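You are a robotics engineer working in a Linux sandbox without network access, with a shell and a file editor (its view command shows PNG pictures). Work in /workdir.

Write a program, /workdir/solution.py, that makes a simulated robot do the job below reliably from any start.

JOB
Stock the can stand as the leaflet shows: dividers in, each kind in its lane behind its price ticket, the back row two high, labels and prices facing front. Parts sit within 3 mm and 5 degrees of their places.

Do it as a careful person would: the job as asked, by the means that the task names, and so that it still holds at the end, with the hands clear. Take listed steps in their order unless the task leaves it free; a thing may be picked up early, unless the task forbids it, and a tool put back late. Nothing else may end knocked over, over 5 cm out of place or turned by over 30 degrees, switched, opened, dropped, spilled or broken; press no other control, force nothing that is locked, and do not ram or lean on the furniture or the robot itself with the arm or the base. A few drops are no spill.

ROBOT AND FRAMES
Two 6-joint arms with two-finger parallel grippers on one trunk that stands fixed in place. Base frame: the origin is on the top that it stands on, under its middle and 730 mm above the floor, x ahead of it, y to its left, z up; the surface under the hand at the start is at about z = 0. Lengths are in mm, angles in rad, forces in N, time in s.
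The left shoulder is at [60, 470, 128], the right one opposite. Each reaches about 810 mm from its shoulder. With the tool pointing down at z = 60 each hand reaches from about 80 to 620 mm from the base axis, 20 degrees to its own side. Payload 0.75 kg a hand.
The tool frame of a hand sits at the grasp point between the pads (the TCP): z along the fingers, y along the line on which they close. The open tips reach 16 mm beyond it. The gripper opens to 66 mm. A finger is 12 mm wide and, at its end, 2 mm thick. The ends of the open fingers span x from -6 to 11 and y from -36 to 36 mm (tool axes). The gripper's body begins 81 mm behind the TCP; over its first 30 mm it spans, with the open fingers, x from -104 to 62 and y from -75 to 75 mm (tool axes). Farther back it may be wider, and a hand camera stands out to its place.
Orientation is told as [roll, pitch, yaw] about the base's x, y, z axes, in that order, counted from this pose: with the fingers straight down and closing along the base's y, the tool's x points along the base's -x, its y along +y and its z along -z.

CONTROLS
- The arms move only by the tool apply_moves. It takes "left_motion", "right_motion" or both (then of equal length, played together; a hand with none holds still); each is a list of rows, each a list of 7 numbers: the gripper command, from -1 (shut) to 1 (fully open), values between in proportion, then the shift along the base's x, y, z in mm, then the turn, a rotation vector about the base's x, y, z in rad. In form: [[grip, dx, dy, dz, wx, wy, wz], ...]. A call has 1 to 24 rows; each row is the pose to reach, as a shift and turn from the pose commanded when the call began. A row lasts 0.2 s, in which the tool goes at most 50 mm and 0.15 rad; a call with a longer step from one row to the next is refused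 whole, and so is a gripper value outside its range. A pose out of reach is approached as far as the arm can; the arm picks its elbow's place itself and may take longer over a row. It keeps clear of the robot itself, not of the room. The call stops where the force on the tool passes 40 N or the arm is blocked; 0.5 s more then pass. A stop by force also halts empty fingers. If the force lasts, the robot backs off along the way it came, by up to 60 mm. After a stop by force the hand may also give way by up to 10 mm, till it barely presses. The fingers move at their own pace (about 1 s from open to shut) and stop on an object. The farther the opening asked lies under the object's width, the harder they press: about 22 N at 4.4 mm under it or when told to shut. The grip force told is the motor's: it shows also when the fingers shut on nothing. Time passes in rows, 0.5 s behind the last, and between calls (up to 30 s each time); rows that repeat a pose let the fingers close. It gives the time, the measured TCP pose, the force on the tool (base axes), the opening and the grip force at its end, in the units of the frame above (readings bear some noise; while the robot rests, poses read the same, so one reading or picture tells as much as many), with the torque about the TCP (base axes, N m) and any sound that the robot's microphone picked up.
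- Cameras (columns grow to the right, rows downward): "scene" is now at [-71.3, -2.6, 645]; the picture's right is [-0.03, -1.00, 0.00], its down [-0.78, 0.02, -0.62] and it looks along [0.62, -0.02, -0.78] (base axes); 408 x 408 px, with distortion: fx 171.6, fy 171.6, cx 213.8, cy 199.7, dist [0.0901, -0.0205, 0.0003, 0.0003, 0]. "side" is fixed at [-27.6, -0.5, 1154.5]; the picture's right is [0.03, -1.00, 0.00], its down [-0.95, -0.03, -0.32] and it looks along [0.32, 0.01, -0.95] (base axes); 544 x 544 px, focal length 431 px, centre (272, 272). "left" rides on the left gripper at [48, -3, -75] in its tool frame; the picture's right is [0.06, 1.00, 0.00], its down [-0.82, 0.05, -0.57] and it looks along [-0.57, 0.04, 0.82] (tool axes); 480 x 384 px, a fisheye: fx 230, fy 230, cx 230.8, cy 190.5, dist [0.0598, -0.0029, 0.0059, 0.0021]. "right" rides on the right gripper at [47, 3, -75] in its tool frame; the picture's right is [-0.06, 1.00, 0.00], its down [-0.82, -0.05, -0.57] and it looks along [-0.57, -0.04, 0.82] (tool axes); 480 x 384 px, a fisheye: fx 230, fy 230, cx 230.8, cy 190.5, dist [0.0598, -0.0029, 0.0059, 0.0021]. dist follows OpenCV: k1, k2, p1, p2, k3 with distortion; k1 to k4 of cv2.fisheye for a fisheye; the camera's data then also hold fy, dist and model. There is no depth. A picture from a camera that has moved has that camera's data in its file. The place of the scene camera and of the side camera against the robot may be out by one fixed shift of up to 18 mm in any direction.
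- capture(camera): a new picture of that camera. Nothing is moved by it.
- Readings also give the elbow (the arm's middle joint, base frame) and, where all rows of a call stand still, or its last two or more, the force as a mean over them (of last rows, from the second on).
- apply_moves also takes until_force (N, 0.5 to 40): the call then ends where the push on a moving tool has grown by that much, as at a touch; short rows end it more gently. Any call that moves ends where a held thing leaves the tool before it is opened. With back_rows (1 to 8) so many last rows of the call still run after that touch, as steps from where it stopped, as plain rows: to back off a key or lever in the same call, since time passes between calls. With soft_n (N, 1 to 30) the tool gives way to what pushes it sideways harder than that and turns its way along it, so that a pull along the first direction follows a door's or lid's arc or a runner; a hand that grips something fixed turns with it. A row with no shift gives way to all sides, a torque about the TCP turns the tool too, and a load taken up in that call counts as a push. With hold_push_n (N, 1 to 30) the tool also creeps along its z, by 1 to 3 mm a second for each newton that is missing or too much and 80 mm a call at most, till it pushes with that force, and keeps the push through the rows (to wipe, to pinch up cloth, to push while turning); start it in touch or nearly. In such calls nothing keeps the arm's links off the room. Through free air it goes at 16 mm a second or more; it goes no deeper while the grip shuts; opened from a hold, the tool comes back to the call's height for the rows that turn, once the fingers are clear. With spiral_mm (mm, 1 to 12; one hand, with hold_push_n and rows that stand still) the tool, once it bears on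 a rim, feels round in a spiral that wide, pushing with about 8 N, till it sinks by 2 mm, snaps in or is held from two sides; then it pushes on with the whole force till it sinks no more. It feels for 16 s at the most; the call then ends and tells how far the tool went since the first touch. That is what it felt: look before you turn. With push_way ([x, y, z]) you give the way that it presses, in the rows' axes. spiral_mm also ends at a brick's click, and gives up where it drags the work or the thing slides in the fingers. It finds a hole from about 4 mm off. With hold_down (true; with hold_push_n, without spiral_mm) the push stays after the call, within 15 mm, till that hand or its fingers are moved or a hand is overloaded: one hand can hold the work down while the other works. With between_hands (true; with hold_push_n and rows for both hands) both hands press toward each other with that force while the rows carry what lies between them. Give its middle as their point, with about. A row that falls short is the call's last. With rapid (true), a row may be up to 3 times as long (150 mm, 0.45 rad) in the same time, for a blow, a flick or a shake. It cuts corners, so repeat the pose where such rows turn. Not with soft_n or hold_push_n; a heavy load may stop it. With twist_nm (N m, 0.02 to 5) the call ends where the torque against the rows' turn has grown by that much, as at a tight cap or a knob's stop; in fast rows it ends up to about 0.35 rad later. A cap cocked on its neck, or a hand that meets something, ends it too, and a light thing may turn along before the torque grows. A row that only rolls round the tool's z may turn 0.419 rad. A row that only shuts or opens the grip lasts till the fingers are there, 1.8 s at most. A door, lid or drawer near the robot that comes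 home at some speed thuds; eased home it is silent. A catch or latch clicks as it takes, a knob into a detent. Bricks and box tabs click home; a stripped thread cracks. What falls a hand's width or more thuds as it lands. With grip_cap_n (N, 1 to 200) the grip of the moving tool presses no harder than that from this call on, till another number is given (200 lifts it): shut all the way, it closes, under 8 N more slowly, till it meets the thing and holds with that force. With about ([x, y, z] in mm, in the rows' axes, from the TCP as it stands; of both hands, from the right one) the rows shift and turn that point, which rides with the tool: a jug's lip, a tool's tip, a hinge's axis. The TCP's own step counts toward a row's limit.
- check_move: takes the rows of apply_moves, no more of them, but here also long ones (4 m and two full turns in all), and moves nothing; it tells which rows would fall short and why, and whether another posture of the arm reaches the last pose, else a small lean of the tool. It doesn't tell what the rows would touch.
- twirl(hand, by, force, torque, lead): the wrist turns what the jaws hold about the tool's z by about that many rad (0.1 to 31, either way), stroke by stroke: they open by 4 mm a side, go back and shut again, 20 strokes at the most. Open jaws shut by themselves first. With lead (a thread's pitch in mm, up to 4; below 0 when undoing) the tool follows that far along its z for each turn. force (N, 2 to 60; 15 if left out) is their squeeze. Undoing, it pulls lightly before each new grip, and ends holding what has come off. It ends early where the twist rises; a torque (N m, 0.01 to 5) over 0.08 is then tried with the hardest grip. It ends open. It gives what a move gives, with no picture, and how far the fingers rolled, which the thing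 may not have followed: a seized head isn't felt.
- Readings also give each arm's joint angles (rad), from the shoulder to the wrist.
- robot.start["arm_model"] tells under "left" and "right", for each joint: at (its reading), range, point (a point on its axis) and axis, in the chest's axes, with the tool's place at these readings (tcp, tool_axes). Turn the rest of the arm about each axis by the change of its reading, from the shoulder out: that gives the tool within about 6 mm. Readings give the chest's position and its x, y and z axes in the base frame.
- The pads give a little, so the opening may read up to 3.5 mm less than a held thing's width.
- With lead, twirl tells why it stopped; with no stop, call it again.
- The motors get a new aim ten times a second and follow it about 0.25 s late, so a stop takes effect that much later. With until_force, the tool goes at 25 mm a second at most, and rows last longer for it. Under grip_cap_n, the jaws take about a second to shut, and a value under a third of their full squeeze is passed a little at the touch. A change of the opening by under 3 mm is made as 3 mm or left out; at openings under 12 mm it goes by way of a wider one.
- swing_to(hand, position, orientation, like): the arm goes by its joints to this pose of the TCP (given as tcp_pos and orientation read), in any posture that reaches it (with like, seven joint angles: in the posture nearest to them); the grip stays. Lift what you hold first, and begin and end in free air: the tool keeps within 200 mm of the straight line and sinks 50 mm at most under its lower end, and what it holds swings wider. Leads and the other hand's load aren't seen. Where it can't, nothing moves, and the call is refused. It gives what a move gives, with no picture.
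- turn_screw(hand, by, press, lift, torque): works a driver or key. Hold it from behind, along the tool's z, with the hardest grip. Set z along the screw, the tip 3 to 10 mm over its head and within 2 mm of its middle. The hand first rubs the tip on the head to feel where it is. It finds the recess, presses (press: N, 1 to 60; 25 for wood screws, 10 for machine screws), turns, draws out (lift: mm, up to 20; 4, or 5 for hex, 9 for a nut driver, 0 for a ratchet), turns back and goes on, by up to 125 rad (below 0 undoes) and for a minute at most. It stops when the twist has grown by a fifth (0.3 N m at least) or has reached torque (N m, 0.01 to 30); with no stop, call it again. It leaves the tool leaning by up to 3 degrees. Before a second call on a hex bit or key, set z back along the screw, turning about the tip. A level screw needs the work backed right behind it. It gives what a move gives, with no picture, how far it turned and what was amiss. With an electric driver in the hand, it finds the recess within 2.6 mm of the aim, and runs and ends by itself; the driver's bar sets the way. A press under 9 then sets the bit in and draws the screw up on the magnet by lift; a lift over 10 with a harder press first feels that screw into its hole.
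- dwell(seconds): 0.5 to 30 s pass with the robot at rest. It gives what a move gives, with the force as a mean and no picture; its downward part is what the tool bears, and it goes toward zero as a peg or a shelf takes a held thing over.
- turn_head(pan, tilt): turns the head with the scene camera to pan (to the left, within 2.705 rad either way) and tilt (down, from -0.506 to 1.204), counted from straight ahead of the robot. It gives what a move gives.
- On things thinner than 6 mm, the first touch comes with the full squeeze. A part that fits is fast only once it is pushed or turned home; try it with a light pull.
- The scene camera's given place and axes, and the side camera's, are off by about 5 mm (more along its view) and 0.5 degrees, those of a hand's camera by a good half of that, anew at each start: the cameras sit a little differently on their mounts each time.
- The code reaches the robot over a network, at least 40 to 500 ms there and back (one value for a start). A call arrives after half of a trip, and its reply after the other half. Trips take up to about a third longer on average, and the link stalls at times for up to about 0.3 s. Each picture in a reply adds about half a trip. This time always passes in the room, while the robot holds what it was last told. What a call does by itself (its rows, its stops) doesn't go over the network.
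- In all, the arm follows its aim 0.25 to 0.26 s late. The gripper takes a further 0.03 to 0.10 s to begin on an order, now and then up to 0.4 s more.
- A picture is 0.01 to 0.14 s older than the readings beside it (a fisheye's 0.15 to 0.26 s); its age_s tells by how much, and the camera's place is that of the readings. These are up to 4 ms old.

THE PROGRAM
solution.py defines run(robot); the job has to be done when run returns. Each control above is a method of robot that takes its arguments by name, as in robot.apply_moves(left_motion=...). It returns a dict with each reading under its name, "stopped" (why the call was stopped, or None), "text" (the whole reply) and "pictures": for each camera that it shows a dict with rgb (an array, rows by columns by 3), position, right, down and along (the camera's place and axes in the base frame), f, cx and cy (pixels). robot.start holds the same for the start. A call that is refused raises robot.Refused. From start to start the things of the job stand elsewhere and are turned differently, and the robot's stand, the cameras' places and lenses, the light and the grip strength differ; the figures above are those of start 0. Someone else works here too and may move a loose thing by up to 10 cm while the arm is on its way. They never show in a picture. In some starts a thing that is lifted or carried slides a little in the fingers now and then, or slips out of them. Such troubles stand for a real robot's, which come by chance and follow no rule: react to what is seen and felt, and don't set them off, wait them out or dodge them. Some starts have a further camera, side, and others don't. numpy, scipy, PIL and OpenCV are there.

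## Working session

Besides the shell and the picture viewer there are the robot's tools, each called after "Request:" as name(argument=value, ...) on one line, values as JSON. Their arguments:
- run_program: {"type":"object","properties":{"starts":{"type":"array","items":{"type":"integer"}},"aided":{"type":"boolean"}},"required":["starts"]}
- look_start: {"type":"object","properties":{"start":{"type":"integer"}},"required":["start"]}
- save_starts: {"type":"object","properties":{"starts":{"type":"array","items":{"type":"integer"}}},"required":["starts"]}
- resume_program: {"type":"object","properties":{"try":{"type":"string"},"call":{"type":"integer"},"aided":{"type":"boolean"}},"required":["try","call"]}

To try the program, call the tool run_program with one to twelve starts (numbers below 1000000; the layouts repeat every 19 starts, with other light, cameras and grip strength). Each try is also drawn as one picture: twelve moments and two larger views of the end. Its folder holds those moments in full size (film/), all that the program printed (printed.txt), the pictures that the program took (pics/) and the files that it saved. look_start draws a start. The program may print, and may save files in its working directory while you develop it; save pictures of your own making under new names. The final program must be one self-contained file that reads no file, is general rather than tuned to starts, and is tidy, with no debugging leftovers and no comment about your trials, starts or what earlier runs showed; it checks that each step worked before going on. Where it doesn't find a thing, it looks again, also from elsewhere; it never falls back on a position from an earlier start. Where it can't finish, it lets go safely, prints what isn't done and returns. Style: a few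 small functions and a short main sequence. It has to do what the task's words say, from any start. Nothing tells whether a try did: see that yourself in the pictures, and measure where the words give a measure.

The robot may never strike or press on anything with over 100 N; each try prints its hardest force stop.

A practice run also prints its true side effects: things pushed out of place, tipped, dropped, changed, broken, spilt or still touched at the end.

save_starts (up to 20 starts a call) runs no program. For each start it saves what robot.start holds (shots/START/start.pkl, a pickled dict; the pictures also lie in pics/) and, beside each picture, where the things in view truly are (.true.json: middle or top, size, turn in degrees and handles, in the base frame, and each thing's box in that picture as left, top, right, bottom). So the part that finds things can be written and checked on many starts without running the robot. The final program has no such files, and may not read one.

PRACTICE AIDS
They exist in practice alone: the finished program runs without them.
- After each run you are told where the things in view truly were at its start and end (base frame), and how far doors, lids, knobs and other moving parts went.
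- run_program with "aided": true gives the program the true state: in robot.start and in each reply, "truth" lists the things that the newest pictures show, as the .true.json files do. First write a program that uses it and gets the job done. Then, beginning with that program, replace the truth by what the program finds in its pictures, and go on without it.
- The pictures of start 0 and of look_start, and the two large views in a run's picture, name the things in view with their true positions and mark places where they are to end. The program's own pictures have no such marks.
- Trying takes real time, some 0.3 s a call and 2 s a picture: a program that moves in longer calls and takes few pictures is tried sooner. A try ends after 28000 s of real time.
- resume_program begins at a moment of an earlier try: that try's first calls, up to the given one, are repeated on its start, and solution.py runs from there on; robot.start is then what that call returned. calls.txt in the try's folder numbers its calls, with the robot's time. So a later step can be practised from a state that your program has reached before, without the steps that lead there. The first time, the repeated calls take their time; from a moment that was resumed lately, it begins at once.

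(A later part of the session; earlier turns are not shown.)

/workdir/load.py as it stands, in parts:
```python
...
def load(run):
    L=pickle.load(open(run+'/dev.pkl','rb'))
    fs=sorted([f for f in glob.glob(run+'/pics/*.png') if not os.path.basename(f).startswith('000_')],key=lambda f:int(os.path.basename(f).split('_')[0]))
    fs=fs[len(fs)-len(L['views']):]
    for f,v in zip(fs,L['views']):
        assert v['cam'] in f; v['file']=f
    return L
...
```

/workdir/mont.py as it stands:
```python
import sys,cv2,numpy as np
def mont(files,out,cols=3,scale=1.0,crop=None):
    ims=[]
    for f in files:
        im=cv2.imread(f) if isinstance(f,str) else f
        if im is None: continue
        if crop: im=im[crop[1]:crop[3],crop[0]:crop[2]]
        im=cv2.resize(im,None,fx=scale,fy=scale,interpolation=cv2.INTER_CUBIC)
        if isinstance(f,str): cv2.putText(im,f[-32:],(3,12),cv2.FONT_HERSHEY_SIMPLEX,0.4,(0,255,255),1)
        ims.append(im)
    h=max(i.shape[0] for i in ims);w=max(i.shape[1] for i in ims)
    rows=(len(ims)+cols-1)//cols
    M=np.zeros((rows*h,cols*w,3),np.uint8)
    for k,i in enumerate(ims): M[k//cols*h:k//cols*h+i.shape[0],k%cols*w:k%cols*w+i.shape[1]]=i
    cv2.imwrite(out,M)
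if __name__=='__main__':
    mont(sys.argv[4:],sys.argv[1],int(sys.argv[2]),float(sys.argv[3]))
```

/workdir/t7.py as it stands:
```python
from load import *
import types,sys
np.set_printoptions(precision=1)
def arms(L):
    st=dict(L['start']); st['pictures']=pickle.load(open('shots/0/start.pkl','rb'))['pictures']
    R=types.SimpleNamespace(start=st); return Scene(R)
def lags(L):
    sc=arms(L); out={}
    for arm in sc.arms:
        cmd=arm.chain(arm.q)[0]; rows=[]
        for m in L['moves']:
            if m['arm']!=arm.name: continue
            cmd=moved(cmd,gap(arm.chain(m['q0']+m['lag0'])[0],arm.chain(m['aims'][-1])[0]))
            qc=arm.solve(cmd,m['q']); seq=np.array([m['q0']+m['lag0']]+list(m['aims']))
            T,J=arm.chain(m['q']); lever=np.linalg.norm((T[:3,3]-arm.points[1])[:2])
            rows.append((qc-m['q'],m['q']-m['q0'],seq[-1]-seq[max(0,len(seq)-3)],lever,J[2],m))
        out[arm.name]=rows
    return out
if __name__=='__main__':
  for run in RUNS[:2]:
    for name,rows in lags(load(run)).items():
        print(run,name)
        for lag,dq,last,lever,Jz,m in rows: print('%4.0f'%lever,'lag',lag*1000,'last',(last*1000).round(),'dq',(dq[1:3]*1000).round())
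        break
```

```bash
cd /workdir && cat dev/tail.py dev/m2.py fits.py load.py
```

```text
# ================= dev logging
import pickle, time, sys, os
np.set_printoptions(precision=1, suppress=True, linewidth=170)
LOG = dict(views=[], moves=[]); LF = open('dev.txt', 'w'); CLOCK = [0, 0]
def log(*a): print(f'[{CLOCK[1]} {CLOCK[0]:.0f}s]', *a, file=LF, flush=True)
def d6(v): return np.r_[v[:3], np.degrees(v[3:])]
class Spy:
    def __init__(s, r): s.r = r; s.start = r.start; s.Refused = r.Refused; s.truth = r.start.get('truth')
    def __getattr__(s, n):
        def f(**k):
            r = getattr(s.r, n)(**k); CLOCK[1] += 1; CLOCK[0] = r.get('clock', CLOCK[0]); s.truth = r.get('truth', s.truth)
            if n == 'capture':
                p = r['pictures'][k['camera']]; LOG['views'].append(dict(pic={a: b for a, b in p.items() if a != 'rgb'}, cam=k['camera'], truth=r.get('truth'), call=CLOCK[1], fits=[]))
            else:
                s.last = r
                if r.get('stopped') or any(w in r['text'] for w in ('sound', 'short', 'heard', 'left the')): log('TEXT', [l for l in r['text'].split('\n') if not l.startswith(('left_', 'right_', 'chest', 'head', 'clock')) and 'allow a turn' not in l])
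            return r
        return f
_look, _locate, _command, _capture = Scene.look, locate, Arm.command, Scene.capture
def shape_name(s): return {id(STAND): 'STAND', id(CAN): 'CAN', id(DIVIDER): 'DIVIDER', id(TICKET): 'TICKET'}.get(id(s), 'FINGERS')
def capture(self, camera):
    v = _capture(self, camera); v.rec = LOG['views'][-1]; v.rec['pose'] = v.pose
    v.rec['around'] = [(shape_name(s), P, g, getattr(k, 'colour', None)) for k, s, P, g in v.around]
    return v
def look(self, arm, *a, **k):
    before = arm.tips; v = _look(self, arm, *a, **k)
    v.rec.update(pose=v.pose, mount=arm.mount, opening=arm.opening, state=self.state.copy(), q=arm.q, held=arm.held and (shape_name(arm.held.shape), arm.hold, arm.held.colour))
    log('look', arm.name, 'sure' if v.sure else 'UNSURE', 'sup %.2f amt %.0f' % (v.fit.support, v.fit.amount), 'bias', d6(six(arm.bias)), 'jump', d6(gap(before, arm.tips)))
    return v
def locate(view, shape, prior, spread, *a, **k):
    f = _locate(view, shape, prior, spread, *a, **k)
    if hasattr(view, 'rec'): view.rec['fits'].append(dict(shape=shape_name(shape), cam=view.pose, prior=prior, spread=spread, pose=f.pose, support=f.support, amount=f.amount))
    return f
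def command(self, aims, *a, **k):
    q0, lag0 = self.q, self.lag
    try: _command(self, aims, *a, **k)
    finally: LOG['moves'].append(dict(arm=self.name, q0=q0, lag0=lag0, aims=aims, q=self.q, held=self.held is not None, free=k.get('free', True), call=CLOCK[1], opening=self.opening, force=self.robot.last[self.name + '_contact_force']))
_glide = Arm.glide
def glide(self, *goals, **k):
    _glide(self, *goals, **k); log('  glide', self.name, goals[-1][:3, 3], 'miss', d6(gap(goals[-1], self.tips)), 'op %.1f' % self.opening, 'F', self.robot.last[self.name + '_contact_force'])
Scene.look, Scene.capture, Arm.command, Arm.glide = look, capture, command, glide
def dev(main):
    def run(robot):
        LOG['start'] = {k: v for k, v in robot.start.items() if k != 'pictures'}; t = time.time()
        try: main(Spy(robot))
        finally: pickle.dump(LOG, open('dev.pkl', 'wb')); log('real %.0f s, cpu %.0f' % (time.time() - t, time.process_time()))
    return run
def truth_near(scene, part):
    base = flat(*scene.state[:2], 0, scene.state[2]); c = carry(part.pose, (0, 0, {CAN: 44, DIVIDER: 45, TICKET: 20}[part.shape]))
    ts = [(np.linalg.norm(carry(base, t['centre']) - c), i, t) for i, t in enumerate(scene.robot.truth or [])]
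    if not ts or min(ts)[0] > 30: return ''
    t = min(ts)[2]; return 'TRUE %s yaw %d tilt %d z %s' % (np.array(t['centre']), t['yaw'] + 90, t['tilt'], t['foot_top_z'][0])
def wrapped(name, after=None, before=None):
    f = globals()[name]
    def g(*a, **k):
        if before: before(*a, **k)
        r = f(*a, **k)
        if after: after(r, *a, **k)
        return r
    globals()[name] = g
SC = []
wrapped('plan', after=lambda r, sc, *a: log('PLAN', r[0], r[1].name, 'head %.0f tilt %.0f' % (heading_of(r[2]) / DEG, np.arccos(-r[2][2, 2]) / DEG), 'from', d6(six(r[0].pose))[[0, 1, 2, 5]], 'to', d6(six(r[3]))[[0, 1, 2, 5]]))
def _sight(r, view, part, *a):
    f = view.rec['fits'][-1]; log(' sight', part, r, 'sup %.2f amt %.0f' % (f['support'], f['amount']), 'tint', tint_counts(view, part.shape, part.colour, f['pose'], part), 'pose', d6(six(f['pose'])), 'step', d6(gap(f['prior'], f['pose'])), truth_near(SC[0], part))
wrapped('sight', after=_sight)
def _hold(r, sc, arm):
    f = LOG['views'][-1]['fits'][-1]; arm.held.pose = arm.tips @ arm.hold
    log(' hold', 'sup %.2f amt %.0f op %.1f' % (f['support'], f['amount'], arm.opening), 'step', d6(gap(inv(arm.tips) @ f['prior'], inv(arm.tips) @ f['pose'])), 'pose', d6(six(arm.tips @ arm.hold)), truth_near(sc, arm.held))
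wrapped('check_hold', after=_hold); wrapped('watch', after=_hold, before=lambda *a: log('WATCH'))
wrapped('label_turn', after=lambda r, *a: log(' label %.0f match %.2f' % (r[0] / DEG, r[1])))
wrapped('press', after=lambda r, arm, goal, depth: log(' press', goal[:3, 3], depth, '-> %.1f' % r, d6(six(arm.tips @ arm.hold))))
wrapped('survey', after=lambda r, sc, *a: [log(' found', p, '%.2f' % p.score, d6(six(p.pose))[[0, 1, 2, 5]]) for p in sc.parts if not p.placed])
for n in 'take', 'put', 'let_go': wrapped(n, before=lambda *a, n=n: log(n.upper()))
_nudge = Arm.nudge
def nudge(self, shift, turn, point=np.eye(4), **k):
    a = self.tips @ point; _nudge(self, shift, turn, point, **k); log('  nudge', np.array(shift), '%.1f' % (turn / DEG), 'did', d6(gap(a, self.tips @ point)))
Arm.nudge = nudge
_drive = Arm.drive
def drive(self, goals, *a, **k):
    try: _drive(self, goals, *a, **k)
    finally: LOG['moves'][-1]['goals'] = goals
Arm.drive = drive
FIRST, LAST = 0, 7
def main(robot):
    scene = Scene(robot); SC.append(scene); find_stand(scene)
    for arm in scene.arms: calibrate_arm(scene, arm)
    survey(scene, scene.arms)
    try:
        for shape, colour, place in layout()[FIRST:LAST]:
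            log('=====', colour, shape.name); stock(scene, shape, colour, place)
    except Trouble as t:
        log('TROUBLE', t); print(t)
    finally:
        LOG['state'] = scene.state; LOG['parts'] = [(p.shape.name, p.colour, p.pose, p.placed) for p in scene.parts]
run = dev(main)
# fits.py run call [call..] : draws the fits of these calls
from load import *
from mont import mont
import sys
def show(run,calls,out='v/a.png',cols=3,scale=2,crop=None,stand=True):
    L=load(run); ims=[]
    for r in L['views']:
        if r['call'] in calls:
            v=view(r); it=[(STAND,np.eye(4),(0,255,255))] if stand else []
            it+=[(SH[f['shape']],f['pose'],(255,0,255)) for f in r['fits'] if f['shape'] in('CAN','DIVIDER','TICKET')][-1:]
            im=draw(v,it,scale)
            if crop: im=im[crop[1]*scale:crop[3]*scale,crop[0]*scale:crop[2]*scale].copy()
            cv2.putText(im,str(r['call']),(3,14),0,0.5,(0,255,255)); ims.append(im)
    mont(ims,out,cols)
if __name__=='__main__':
    show(sys.argv[1],[int(x) for x in sys.argv[2:]],crop=(130,60,370,384),cols=4)
import pickle,glob,cv2,numpy as np,os
import core
from core import *
np.set_printoptions(precision=1,suppress=True,linewidth=170)
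SH=dict(STAND=STAND,CAN=CAN,DIVIDER=DIVIDER,TICKET=TICKET)
def load(run):
    L=pickle.load(open(run+'/dev.pkl','rb'))
    fs=sorted([f for f in glob.glob(run+'/pics/*.png') if not os.path.basename(f).startswith('000_')],key=lambda f:int(os.path.basename(f).split('_')[0]))
    fs=fs[len(fs)-len(L['views']):]
    for f,v in zip(fs,L['views']):
        assert v['cam'] in f; v['file']=f
    return L
def view(rec):
    p=dict(rec['pic']); p['rgb']=cv2.imread(rec['file'])[...,::-1].copy()
    v=View(p)
    if rec.get('pose') is not None: v.pose=rec['pose']
    v.around=[((k,i),SH[s],P,g) if s!="STAND" else (STAND,STAND,P,g) for i,(s,P,g,k) in enumerate(rec["around"]) if s in SH]
    if 'mount' in rec:
        v.in_hand=[('arm',finger_shape(rec['opening']),inv(rec['mount']),1.5)]
        if rec.get('held'): v.in_hand.append(('held',SH[rec['held'][0]],inv(rec['mount'])@rec['held'][1],2.0))
    v.rec=rec
    return v
def draw(v,items,scale=2,flip=True,text=None):
    im=cv2.resize(v.rgb[...,::-1],None,fx=scale,fy=scale,interpolation=cv2.INTER_CUBIC)
    for shape,T,col in items:
        s=shape.edges(v.eye(T))[:,0]
        for u in v.pixels(T,s):
            x,y=((u+.5)*scale-.5).round().astype(int)
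            if 0<=x<im.shape[1] and 0<=y<im.shape[0]: im[y,x]=col
    if flip and v.fisheye: im=im[::-1,::-1].copy()
    if text: cv2.putText(im,text,(3,14),cv2.FONT_HERSHEY_SIMPLEX,0.5,(0,255,255),1)
    return im
KINDS={'herring can':'blue','pineapple can':'yellow','tomato paste can':'red','baked beans can':'green'}
def truth_parts(truth,base):
    out=[]
    for t in truth:
        n=t['name']; m=np.array(t['centre'],float); yaw=np.radians(t['yaw']+90)
        if n=='divider': s,k,h=DIVIDER,'white',45
        elif 'ticket' in n: s,k,h=TICKET,n.split()[0],20
        else: s,k,h=CAN,KINDS[n],44
        out.append((s,k,base@flat(m[0],m[1],m[2]-h,yaw)))
    return out
def base_of(state): return flat(state[0],state[1],0,state[2])
RUNS=['runs/007_start1','runs/007_start9']+[f'runs/008_start{s}' for s in (0,4,10,14,5,7)]
def all_truth(L):
    d={}
    for r in L['views']:
        for t in r['truth'] or []: d[(t['name'],)+tuple(t['centre'])]=t
    return list(d.values())
```

```bash
cd /workdir && sed -n '/=====/,$p' runs/010_start1/dev.txt | cut -c1-200 | tail -75
```

```text
[184 358s]   nudge [1.7 0.8] 0.1 did [ 2.3  1.4 -0.8  0.3 -0.5  0.1]
[185 359s]   nudge [-0.6 -0.6] 0.0 did [-0.2 -0.7 -0.1 -0.2  0.  -0. ]
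[186 360s]   nudge [-0.4  0.1] 0.0 did [-0.1 -0.3 -0.  -0.  -0.   0. ]
[187 362s]   nudge [-0.3  0.4] 0.0 did [-1.   0.5 -0.4  0.1  0.2  0.2]
[188 363s]   glide left [ 93.5  68.4 128.2] miss [-0.6  0.6 -2.8  0.4  0.3 -0.1] op 5.0 F [-1.1, -0.2, -2.9]
[189 365s]   nudge [ 1. -1.] 0.1 did [ 0.1 -0.5  0.4 -0.2 -0.1 -0.1]
[190 366s]   glide left [ 93.   68.7 114.2] miss [-0.7  0.  -1.7 -0.2  0.1 -0. ] op 5.0 F [-2.5, 3.8, -0.3]
[190 366s]  press [83.6 68.7 60.6] 10 -> -11.7 [82.8 68.5 48.9  0.   0.4 -0.2]
[191 368s]   glide left [ 93.5  68.4 103.6] miss [-1.5  0.  -5.2  0.   0.2 -0.1] op 5.0 F [0.8, -2.6, 4.8]
[191 368s]  press [84.5 68.2 40. ] 0 -> -5.1 [82.7 68.3 34.9  0.   0.2 -0.1]
[192 370s]   glide left [102.5  68.4 100.6] miss [-2.7 -0.2 -7.3  0.3  0.4 -0.1] op 5.0 F [-8.1, 9.0, -2.7]
[192 370s]  press [93.5 68.2 37. ] 0 -> -7.2 [90.3 68.3 29.8  0.3  0.4 -0.1]
[193 372s]   glide left [100.5  68.4  67.6] miss [-0.  -0.8  4.2 -0.3 -0.4  0. ] op 5.0 F [-0.3, -6.1, 16.9]
[193 372s]  press [91.5 68.2 10. ] 6 -> -1.9 [91.8 67.1  8.1 -0.3 -0.4  0. ]
[193 372s] WATCH
[194 372s] look right sure sup 0.72 amt 447 bias [-0.2  0.  -0.2  0.   0.   0. ] jump [ 1.1  2.2  0.8  0.2 -0.2  0. ]
[194 372s]  hold sup 0.78 amt 51 op 5.0 step [-1.1  0.   0.4 -0.   0.2  0. ] pose [93.  67.1  8.1 -0.3 -0.1  0. ] TRUE [388.  38.  53.] yaw 0 tilt 1 z 8.0
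[194 372s] LET_GO
[196 378s]   glide left [100.6  67.5 112.3] miss [ 3.1  3.1 -7.3  0.4  0.4  0.5] op 18.0 F [-1.3, 0.1, -5.5]
[198 384s]   glide right [ -46.1 -331.6  260. ] miss [ 1.1  1.5  4.2 -0.5 -0.4  0.3] op 65.9 F [0.9, 1.0, -4.2]
[199 386s]   glide left [ 41.8 112.4 127.1] miss [ 1.1 -0.5  3.7 -0.3 -0.2  0.3] op 65.5 F [6.3, -11.2, 0.1]
[200 386s] look left sure sup 0.70 amt 537 bias [-0.3 -0.2  0.3  0.  -0.   0.1] jump [0.  1.1 0.4 0.1 0.1 0. ]
[200 386s]  sight white divider True sup 0.95 amt 90 tint [44 44] pose [92.8 67.4  7.9 -0.  -0.1 -0.2] step [-0.1  0.4 -0.2  0.2  0.  -0.2] TRUE [388.  38.  53.] yaw 0 tilt 0 z 8.0
[200 386s] ===== blue ticket
[200 386s] PLAN blue ticket right head 90 tilt 20 from [ -12.  -201.7    7.7   -9.7] to [ 10.2 102.3  15.    0. ]
[201 390s]   glide left [-46.2 388.4 260. ] miss [-0.1  0.  10.3 -1.   0.4  0.3] op 65.5 F [1.3, -2.2, -5.1]
[202 393s]   glide right [ -54.  -209.7   77.7] miss [-1.5 -2.5  0.4  0.1  0.7 -0.4] op 65.9 F [0.3, 0.6, 3.1]
[203 393s] look right sure sup 0.71 amt 207 bias [ 0.5 -0.   0.3  0.   0.1 -0. ] jump [ 0.3 -0.3 -1.  -0.1  0.1  0.1]
[203 393s]  sight blue ticket True sup 0.57 amt 83 tint [51 60] pose [  -9.7 -202.3    7.5   -0.2   -4.   -11. ] step [ 2.3 -0.6 -0.2 -0.5 -3.9 -1.3] TRUE [ 284. -231.   27.] yaw -12 tilt 0 z 7.0
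[203 393s] TAKE
[204 396s]   glide right [ -11.4 -202.    59.4] miss [-2.1 -0.3 -1.9  0.3  0.4  0.4] op 65.9 F [-4.7, -4.0, 0.5]
[205 396s] look right sure sup 0.69 amt 240 bias [ 0.3 -0.2  0.4  0.1  0.1  0. ] jump [ 0.6  0.4 -0.3 -0.1  0.  -0.1]
[205 396s]  sight blue ticket True sup 0.63 amt 101 tint [60 60] pose [ -12.  -201.7    7.2    0.1   -1.2  -12.4] step [-2.4  0.6 -0.3  0.6  2.8 -1.3] TRUE [ 284. -231.   27.] yaw -12 tilt 0 z 7.0
[207 401s]   glide right [ -12.5 -201.6   59.2] miss [ 1.3 -0.3  0.   0.1 -0.4 -0.2] op 19.8 F [-5.5, -3.8, -0.9]
[208 403s]   glide right [ -12.5 -201.6   32.2] miss [-0.2 -0.4 -0.4 -0.5  0.3 -0.3] op 19.8 F [0.8, -1.4, 3.2]
[210 407s]   glide right [ -12.6 -202.2   64.1] miss [-0.5  0.2 -0.   0.2 -0.1  0.5] op 1.8 F [-0.4, 0.9, -6.1]
[211 407s] look right UNSURE sup 0.42 amt 45 bias [-0.  0.  0.  0. -0.  0.] jump [0.3 0.4 0.4 0.3 0.  0.1]
[211 407s]  hold sup 0.68 amt 72 op 1.8 step [ 0.   1.1  0.9 -1.3  0.1  0.5] pose [ -13.1 -200.3   39.8    0.6    0.2  -11.9] TRUE [ 284. -230.   60.] yaw -12 tilt 0 z 40.0
[211 407s] PUT
[212 411s]   glide right [ 10.6 101.4  97.7] miss [  1.5  -0.8 -14.2  -1.    0.1  -0.1] op 1.8 F [-6.3, -12.1, -1.0]
[213 411s] look right sure sup 0.84 amt 135 bias [-0.3  0.1  0.5  0.  -0.  -0.1] jump [-0.2  1.2 -0.6  0.   0.   0.1]
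[213 411s]  hold sup 0.88 amt 73 op 1.8 step [-0.2 -0.5 -0.4  0.3  0.7  0.2] pose [ 11.9 102.3  58.6  -1.7  -0.   -0.3] TRUE [308.  72.  79.] yaw 0 tilt 1 z 59.0
[214 414s]   glide right [ 10.3 101.   55.4] miss [ 1.1 -0.7 -3.2 -0.5  0.  -0.4] op 1.8 F [4.3, 9.0, 0.6]
[215 414s] look right sure sup 0.75 amt 92 bias [-0.1  0.1  0.5 -0.  -0.  -0.1] jump [ 0.1  0.3 -0.3  0.1  0.1 -0. ]
[215 414s]  hold sup 0.86 amt 75 op 1.8 step [ 1.4 -0.  -1.4  0.   0.8  0.1] pose [ 11.4 100.   28.5  -1.3   0.1  -0.5] TRUE [307.  71.  48.] yaw -1 tilt 0 z 28.0
[216 416s]   nudge [-1.2  2.3] 0.5 did [-2.5  1.1  0.4  0.5  0.3  0.6]
[217 418s]   nudge [1.3 1.3] -0.1 did [ 1.3  1.2  0.4  0.3 -0.3 -0. ]
[218 420s]   glide right [ 10.3 102.6  40.6] miss [ 0.3  2.7 10.   1.6  0.1 -0.2] op 1.8 F [-1.8, -3.9, 14.2]
[218 420s]  press [ 10.2 102.2  27.1] 10 -> 0.0 [ 10.5 105.5  27.1   1.1   0.3  -0.1]
[219 422s]   glide right [ 11.8 102.6  40.6] miss [-1.   2.8 10.1  1.3  0.2 -0.1] op 1.8 F [-7.3, -15.3, 12.6]
[219 422s]  press [ 11.7 102.2  27.1] 10 -> 0.1 [ 10.5 105.5  27.2   0.8   0.4   0. ]
[220 423s]   glide right [  8.8 102.6  40.6] miss [ 1.8  2.6  9.9  1.4 -0.  -0.4] op 1.8 F [1.9, 1.2, 19.0]
[220 423s]  press [  8.7 102.2  27.1] 10 -> -0.1 [ 10.5 105.5  27.    1.    0.1  -0.3]
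[221 425s]   glide right [ 12.8 102.6  40.6] miss [-2.   2.7  9.9  1.2  0.3 -0. ] op 1.8 F [-6.2, -10.4, 13.7]
[221 425s]  press [ 12.7 102.2  27.1] 10 -> -0.1 [ 10.6 105.4  27.    0.7   0.5   0.1]
[222 427s]   glide right [  7.8 102.6  40.6] miss [ 2.7  2.2  9.2  1.4 -0.1 -0.3] op 1.8 F [2.3, -0.1, 19.2]
[222 427s]  press [  7.7 102.2  27.1] 10 -> -0.8 [ 10.5 105.   26.3   0.9   0.   -0.2]
[223 428s]   glide right [ 14.3 102.6  40.6] miss [-3.1  2.1  9.2  0.9  0.3  0.1] op 1.8 F [-10.4, -17.4, 14.0]
[223 428s]  press [ 14.2 102.2  27.1] 10 -> -0.8 [ 11.  104.7  26.3   0.5   0.4   0.2]
[224 430s]   glide right [  6.3 102.6  40.6] miss [ 4.4 -0.7  4.7  0.8  0.2 -0.2] op 1.8 F [0.6, -6.0, 18.8]
[224 430s]  press [  6.2 102.2  27.1] 10 -> -5.3 [ 10.5 101.8  21.8   0.3   0.3  -0.1]
[225 432s]   glide right [ 10.2 102.5  32.5] miss [ 0.6 -2.   9.1  0.4  0.1 -0.3] op 1.8 F [-2.3, -9.4, 20.7]
[225 432s]  press [ 10.2 102.3  15. ] 6 -> 3.1 [ 10.7 100.5  18.1   0.4   0.1  -0.3]
[225 432s] LET_GO
[227 437s]   glide right [ 10.4 100.6  72.3] miss [-2.4  0.5 -6.5 -0.5  0.2  0.3] op 19.8 F [0.0, 0.2, -4.5]
[229 442s]   glide right [-29.3  85.5  88.1] miss [-1.4 -0.7  0.1 -0.   0.   0.3] op 65.9 F [4.5, 11.7, -0.4]
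[230 442s] look right sure sup 0.78 amt 163 bias [ 0.3  0.5  0.3 -0.1  0.1 -0.1] jump [-0.2 -0.1  0.3 -0.1  0.1 -0. ]
[230 442s]  sight blue ticket True sup 0.45 amt 59 tint [55 60] pose [11.  99.5 17.4  0.1  0.2 -6.7] step [ 0.3 -1.  -0.7 -0.3  0.1 -6.3] TRUE [307.  73.  41.] yaw 0 tilt 19 z 14.0
[230 442s] PLAN blue ticket left head -90 tilt 0 from [11.  99.5 17.4 -6.7] to [ 10.2 102.3  15.    0. ]
[231 447s]   glide right [ -46.3 -331.7  260. ] miss [ 1.4  2.  13.2 -0.7 -1.2  0.3] op 65.9 F [-0.3, 1.4, -2.6]
[232 451s]   glide left [-26.9 118.9  87.4] miss [-0.6  3.4 -3.4  0.5  1.4  0.2] op 65.5 F [-3.9, 7.9, -0.4]
[233 451s] look left sure sup 0.76 amt 371 bias [ 0.4 -0.1  0.5 -0.   0.1 -0. ] jump [-1.6  0.9 -0.1  0.1 -0.   0.2]
[233 451s]  sight blue ticket False sup 0.38 amt 50 tint [51 58] pose [ 10.3 103.4  17.1   0.1  -0.9  -1.9] step [-0.7  4.  -0.3 -0.  -1.1  4.7] TRUE [307.  73.  41.] yaw 0 tilt 19 z 14.0
[233 451s] TROUBLE the blue ticket is not where it was
[233 451s] real 332 s, cpu 44
```

```bash
cd /workdir && sed -n '/=====/,$p' runs/010_start14/dev.txt | cut -c1-200 | tail -50
```

```text
[111 187s] LET_GO
[113 191s]   glide right [ 99.8 -70.8 112.1] miss [ 1.1 -1.   0.9 -0.1 -0.3 -0.2] op 17.9 F [0.7, 0.1, -6.1]
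[115 197s]   glide left [-48.7 391.7 260. ] miss [-0.7 -2.1  1.4  0.4 -0.6 -0.3] op 66.0 F [1.8, -0.7, -3.1]
[116 199s]   glide right [  40.  -113.4  126.8] miss [-0.5  0.7  3.  -0.1  0.1 -0.7] op 66.0 F [-1.2, 0.6, -4.8]
[117 199s] look right sure sup 0.88 amt 646 bias [ 0.2 -0.2  0.2  0.   0.   0. ] jump [-0.2  0.1 -0.2 -0.   0.1  0. ]
[117 199s]  sight white divider True sup 0.92 amt 97 tint [40 40] pose [ 91.2 -68.3   6.5  -0.1  -0.1   0. ] step [-0.  -0.6 -1.2 -0.7  0.2 -0. ] TRUE [387. -98.  53.] yaw 0 tilt 0 z 8.0
[117 199s] PLAN white divider right head 0 tilt 20 from [ 91.2 -68.3   6.5   0. ] to [ 91.5 -68.2  10.    0. ]
[118 201s]   glide right [  40.1 -113.2  125.6] miss [ 1.4  1.2  3.5  0.2 -0.3 -0.3] op 66.0 F [5.2, 8.3, 1.2]
[119 201s] look right sure sup 0.88 amt 653 bias [ 0.2  0.   0.3  0.   0.  -0. ] jump [-0.3  0.1 -0.2  0.   0.   0.1]
[119 201s]  sight white divider True sup 0.92 amt 102 tint [40 40] pose [ 91.2 -68.5   6.4  -0.3  -0.1  -0. ] step [-0.1 -0.2 -0.1 -0.2  0.  -0.1] TRUE [387. -98.  53.] yaw 0 tilt 0 z 8.0
[119 201s] TAKE
[120 203s]   glide right [100.  -68.2 108.4] miss [-2.5  0.4 -3.6 -0.1  0.4  0.3] op 66.0 F [-4.4, -8.3, -0.7]
[121 203s] look right sure sup 0.86 amt 437 bias [ 0.  -0.1 -0.  -0.  -0.1  0. ] jump [ 0.2 -0.2  0.1 -0.  -0.1  0. ]
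[121 203s]  sight white divider True sup 0.86 amt 117 tint [44 44] pose [ 90.9 -70.7   6.4  -1.7  -0.1  -0.7] step [-0.3 -2.2 -0.  -1.4 -0.  -0.7] TRUE [387. -98.  53.] yaw 0 tilt 0 z 8.0
[123 207s]   glide right [ 99.8 -69.   70.3] miss [ 1.3 -0.4 -0.   0.2 -0.7 -0. ] op 18.2 F [0.7, 3.0, 3.7]
[124 208s]   nudge [-1.3  0.4] 0.0 did [-0.9 -0.8 -1.9 -0.2  0.3 -0. ]
[125 209s]   nudge [-0.4  1.1] 0.0 did [-1.   0.7 -1.   0.2  0.5 -0.1]
[127 214s]   glide right [ 99.8 -68.4 175.6] miss [ 1.6  1.8 -4.  -0.2  0.2  0.1] op 4.9 F [0.4, 1.2, -5.1]
[128 214s] look right sure sup 0.82 amt 525 bias [ 0.   0.2  0.1 -0.  -0.1 -0. ] jump [-0.3  0.3 -0.2 -0.1  0.  -0. ]
[128 214s]  hold sup 0.55 amt 84 op 4.9 step [-0.1  0.4  0.1 -0.7 -0.1  0.5] pose [ 92.1 -68.1 110.2  -1.1   0.   -0.8] TRUE [388. -96. 157.] yaw 0 tilt 0 z 112.0
[128 214s] PUT
[129 216s]   glide right [ 93.4 -67.5 173.2] miss [ 0.5  1.9  2.6  0.3 -0.   0.1] op 4.9 F [7.6, 10.8, 1.2]
[130 216s] look right sure sup 0.83 amt 531 bias [ 0.2 -0.   0.   0.  -0.1 -0. ] jump [-0.4 -0.3 -0.1 -0.1 -0.  -0. ]
[130 216s]  hold sup 0.61 amt 90 op 4.9 step [-0.1  0.2  0.  -0.2 -0.1  0.2] pose [ 84.8 -66.1 114.6   0.5  -0.2  -0.1] TRUE [381. -96. 161.] yaw 1 tilt 2 z 116.0
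[130 216s] WATCH
[131 219s]   glide left [ 50.  139.1 160. ] miss [-0.4  2.  -7.3  0.2  1.3  0.1] op 66.0 F [-5.2, 6.2, -0.9]
[132 219s] look left sure sup 0.77 amt 665 bias [-0.  -0.   0.  -0.1  0.   0. ] jump [ 1.2  1.1 -0.3  0.   0.1  0. ]
[132 219s]  hold sup 0.68 amt 84 op 4.9 step [-0.6  0.  -1.7 -0.  -0.1 -0. ] pose [ 84.8 -66.1 116.4   0.5  -0.3  -0.1] TRUE [380. -96. 162.] yaw 1 tilt 2 z 116.0
[133 221s]   glide right [ 93.5 -67.5 166.4] miss [-0.4 -1.5  0.7  0.1 -0.   0.1] op 4.9 F [1.4, 2.1, 2.2]
[134 223s]   glide right [ 93.5 -67.5 124. ] miss [-1.  -2.6  0.1  0.1 -0.2  0.2] op 4.9 F [0.4, 0.9, 3.4]
[135 223s] look right sure sup 0.82 amt 471 bias [-0.2 -0.  -0.2 -0.  -0.1 -0. ] jump [-0.  -0.3 -0.2 -0.  -0.   0. ]
[135 223s]  hold sup 0.66 amt 89 op 4.9 step [ 0.1 -0.4  0.   0.5  0.1  0.1] pose [ 83.6 -71.3  64.4  -0.3  -0.1  -0.1] TRUE [ 380. -100.  110.] yaw 1 tilt 1 z 64.0
[136 224s]   nudge [0.9 3.1] 0.1 did [ 1.2  3.  -1.6  0.5 -0.2  0.2]
[137 225s]   nudge [-0.4  0.1] -0.1 did [-0.1 -0.  -0.2 -0.   0.1 -0. ]
[138 227s]   glide right [ 93.6 -67.8 110.1] miss [ 0.4  1.  10.2  0.7 -0.8  0.2] op 4.9 F [-0.8, 2.1, 20.1]
[138 227s]  press [ 84.7 -68.4  60.6] 10 -> 0.1 [ 85.9 -66.7  60.7   0.9  -0.9   0.3]
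[139 228s]   glide right [ 93.6 -66.3 110.1] miss [ 0.5 -0.6 10.2  0.9 -1.   0.1] op 4.9 F [-1.1, -2.1, 16.3]
[139 228s]  press [ 84.7 -66.9  60.6] 10 -> 0.0 [ 86.3 -66.6  60.6   1.   -1.2   0.2]
[140 230s]   glide right [ 93.6 -69.3 110.1] miss [ 0.7  1.7 10.2  1.  -0.9 -0.1] op 4.9 F [-1.1, 2.6, 17.1]
[140 230s]  press [ 84.7 -69.9  60.6] 10 -> 0.0 [ 86.4 -67.1  60.6   1.1  -1.1   0. ]
[141 231s]   glide right [ 93.6 -65.3 110.1] miss [ 1.1 -0.7 10.1  0.5 -0.7 -0.1] op 4.9 F [-7.0, -8.7, 11.6]
[141 231s]  press [ 84.7 -65.9  60.6] 10 -> 0.0 [ 86.6 -66.   60.6   0.7  -0.9   0. ]
[142 233s]   glide right [ 93.6 -70.3 110.1] miss [ 1.3  3.6 10.1  1.2 -1.   0.1] op 4.9 F [-1.8, 1.1, 18.6]
[142 233s]  press [ 84.7 -70.9  60.6] 10 -> -0.0 [ 87.  -66.   60.6   1.4  -1.2   0.2]
[143 234s]   glide right [ 93.6 -63.8 110.1] miss [ 2.1 -1.3 10.2  0.5 -0.9 -0.2] op 4.9 F [-5.7, -9.7, 9.9]
[143 234s]  press [ 84.7 -64.4  60.6] 10 -> 0.0 [ 87.8 -65.1  60.6   0.7  -1.1  -0.1]
[144 236s]   glide right [ 93.6 -71.8 110.1] miss [ 1.5  3.6 10.   1.3 -1.1 -0. ] op 4.9 F [5.1, 8.5, 14.5]
[144 236s]  press [ 84.7 -72.4  60.6] 10 -> -0.2 [ 87.4 -67.4  60.4   1.4  -1.3   0.1]
[144 236s] TROUBLE the white divider did not go into its slot
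[144 236s] real 198 s, cpu 42
```

```bash
cd /workdir
cat t8.py | head -40; python3 - <<'E'
import pickle,numpy as np
L=pickle.load(open('/workdir/layouts.pkl','rb'))
for k,(b,parts) in L.items():
    print(k,[ (p[0] if isinstance(p[0],str) else p[0].name)[0]+'%d'%np.degrees(np.arctan2(p[2][1,0],p[2][0,0])) for p in parts])
E
```

```text
from t7 import *
from scipy.optimize import least_squares
def prep(runs):
    D=[]
    for run in runs:
        L=load(run); sc=arms(L); lg=lags(L)
        for arm in sc.arms:
            rows=[]
            for lag,dq,last,lever,Jz,m in lg[arm.name]:
                q=m['q']; T,J=arm.chain(q); w=(T@pose((0,0,-200)))[:3,3]
                # horizontal levers of TCP and wrist about each joint
                lt=-J[2]; lw=-np.array([ (J[:3,j]+np.cross(J[3:,j],w-T[:3,3]))[2] for j in range(6)])
                rows.append((lag,np.array([m['q0']+m['lag0']]+list(m['aims'])),np.linalg.inv(J)@np.block([[np.eye(3),np.zeros((3,3))],[np.zeros((3,3)),T[:3,:3]]]),lt,lw,m))
            D.append(rows)
    return D
if __name__=='__main__':
    D=prep(RUNS)
    X=[[] for _ in range(6)]
    # unknown cartesian offset per arm-run; linear LS
    A=[];b=[];tag=[]
    nf=5
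    for k,rows in enumerate(D):
        for lag,seq,Ji,lt,lw,m in rows:
            for j in range(6):
                tail=seq[-1,j]-seq[max(0,len(seq)-4),j]; 
                if abs(tail)<0.04 or np.sign(seq[-1,j]-seq[-2,j])!=np.sign(tail): continue
                s=np.sign(tail); r=np.zeros(6*nf+6*len(D))
                r[j*nf:(j+1)*nf]=s,s*abs(lt[j]+lw[j])/1000,lt[j]/500,lw[j]/500,1
                r[6*nf+6*k:6*nf+6*k+6]=Ji[j]*np.r_[1000,1000,1000,1,1,1]
                A.append(r);b.append(lag[j]*1000);tag.append(j)
    A=np.array(A);b=np.array(b);tag=np.array(tag)
    x=np.linalg.solve(A.T@A+0.05*np.eye(A.shape[1]),A.T@b); r=b-A@x
    for j in range(6): print(j,(tag==j).sum(),x[j*nf:(j+1)*nf],'rms %.1f'%r[tag==j].std())
    print(x[6*nf:].reshape(-1,6)[:6])
0 ['D-12', 'D-12', 'D-12', 'T-17', 'T-17', 'T-17', 'T-17', 'C33', 'C28', 'C1', 'C-29', 'C-50', 'C-19', 'C-11', 'C-56', 'C-50']
1 ['D11', 'D11', 'D11', 'T-12', 'T-12', 'T-12', 'T-12', 'C26', 'C40', 'C-5', 'C-17', 'C-55', 'C-6', 'C-16', 'C-43', 'C-56']
3 ['D-3', 'D-3', 'D-3', 'T-10', 'T-10', 'T-10', 'T-10', 'C25', 'C29', 'C-7', 'C-26', 'C-57', 'C-17', 'C-18', 'C-54', 'C-58']
4 ['D-5', 'D-5', 'D-5', 'T-3', 'T-3', 'T-3', 'T-3', 'C17', 'C31', 'C-14', 'C-26', 'C-66', 'C-16', 'C-26', 'C-52', 'C-66']
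5 ['D-11', 'D-11', 'D-11', 'T-5', 'T-5', 'T-5', 'T-5', 'C25', 'C25', 'C-6', 'C-32', 'C-57', 'C-22', 'C-18', 'C-59', 'C-57']
6 ['D11', 'D11', 'D11', 'T-1', 'T-1', 'T-1', 'T-1', 'C32', 'C41', 'C0', 'C-16', 'C-50', 'C-6', 'C-11', 'C-43', 'C-51']
7 ['D5', 'D5', 'D5', 'T-1', 'T-1', 'T-1', 'T-1', 'C39', 'C34', 'C7', 'C-23', 'C-44', 'C-12', 'C-5', 'C-50', 'C-44']
8 ['D4', 'D4', 'D4', 'T9', 'T9', 'T9', 'T9', 'C16', 'C33', 'C-14', 'C-25', 'C-66', 'C-14', 'C-26', 'C-51', 'C-67']
9 ['D13', 'D13', 'D13', 'T-3', 'T-3', 'T-3', 'T-3', 'C41', 'C33', 'C10', 'C-25', 'C-41', 'C-14', 'C-2', 'C-51', 'C-42']
10 ['D14', 'D14', 'D14', 'T-23', 'T-23', 'T-23', 'T-23', 'C38', 'C40', 'C6', 'C-17', 'C-44', 'C-6', 'C-5', 'C-43', 'C-45']
11 ['D-13', 'D-13', 'D-13', 'T6', 'T6', 'T6', 'T6', 'C18', 'C42', 'C-14', 'C-14', 'C-65', 'C-4', 'C-25', 'C-42', 'C-65']
12 ['D29', 'D29', 'D29', 'T14', 'T14', 'T14', 'T14', 'C31', 'C47', 'C-1', 'C-11', 'C-52', 'C0', 'C-13', 'C-37', 'C-52']
13 ['D-29', 'D-29', 'D-29', 'T9', 'T9', 'T9', 'T9', 'C39', 'C28', 'C7', 'C-29', 'C-44', 'C-18', 'C-5', 'C-56', 'C-44']
14 ['D4', 'D4', 'D4', 'T-18', 'T-18', 'T-18', 'T-18', 'C29', 'C34', 'C-2', 'C-23', 'C-52', 'C-13', 'C-13', 'C-50', 'C-52']
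15 ['D13', 'D13', 'D13', 'T4', 'T4', 'T4', 'T4', 'C41', 'C40', 'C9', 'C-17', 'C-42', 'C-7', 'C-3', 'C-44', 'C-43']
16 ['D7', 'D7', 'D7', 'T-24', 'T-24', 'T-24', 'T-24', 'C33', 'C41', 'C1', 'C-16', 'C-50', 'C-5', 'C-11', 'C-43', 'C-50']
17 ['D-10', 'D-10', 'D-10', 'T35', 'T35', 'T35', 'T35', 'C22', 'C32', 'C-10', 'C-25', 'C-61', 'C-14', 'C-22', 'C-51', 'C-61']
18 ['D-17', 'D-17', 'D-17', 'T-6', 'T-6', 'T-6', 'T-6', 'C24', 'C31', 'C-8', 'C-25', 'C-59', 'C-16', 'C-20', 'C-52', 'C-59']
```

```bash
cd /workdir && cat t7.py; python3 -c "import matplotlib; print(matplotlib.__version__)"
```

```text
from load import *
import types,sys
np.set_printoptions(precision=1)
def arms(L):
    st=dict(L['start']); st['pictures']=pickle.load(open('shots/0/start.pkl','rb'))['pictures']
    R=types.SimpleNamespace(start=st); return Scene(R)
def lags(L):
    sc=arms(L); out={}
    for arm in sc.arms:
        cmd=arm.chain(arm.q)[0]; rows=[]
        for m in L['moves']:
            if m['arm']!=arm.name: continue
            cmd=moved(cmd,gap(arm.chain(m['q0']+m['lag0'])[0],arm.chain(m['aims'][-1])[0]))
            qc=arm.solve(cmd,m['q']); seq=np.array([m['q0']+m['lag0']]+list(m['aims']))
            T,J=arm.chain(m['q']); lever=np.linalg.norm((T[:3,3]-arm.points[1])[:2])
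            rows.append((qc-m['q'],m['q']-m['q0'],seq[-1]-seq[max(0,len(seq)-3)],lever,J[2],m))
        out[arm.name]=rows
    return out
if __name__=='__main__':
  for run in RUNS[:2]:
    for name,rows in lags(load(run)).items():
        print(run,name)
        for lag,dq,last,lever,Jz,m in rows: print('%4.0f'%lever,'lag',lag*1000,'last',(last*1000).round(),'dq',(dq[1:3]*1000).round())
        breakTraceback (most recent call last):
  File "<string>", line 1, in <module>
    import matplotlib; print(matplotlib.__version__)
    ^^^^^^^^^^^^^^^^^
ModuleNotFoundError: No module named 'matplotlib'
```

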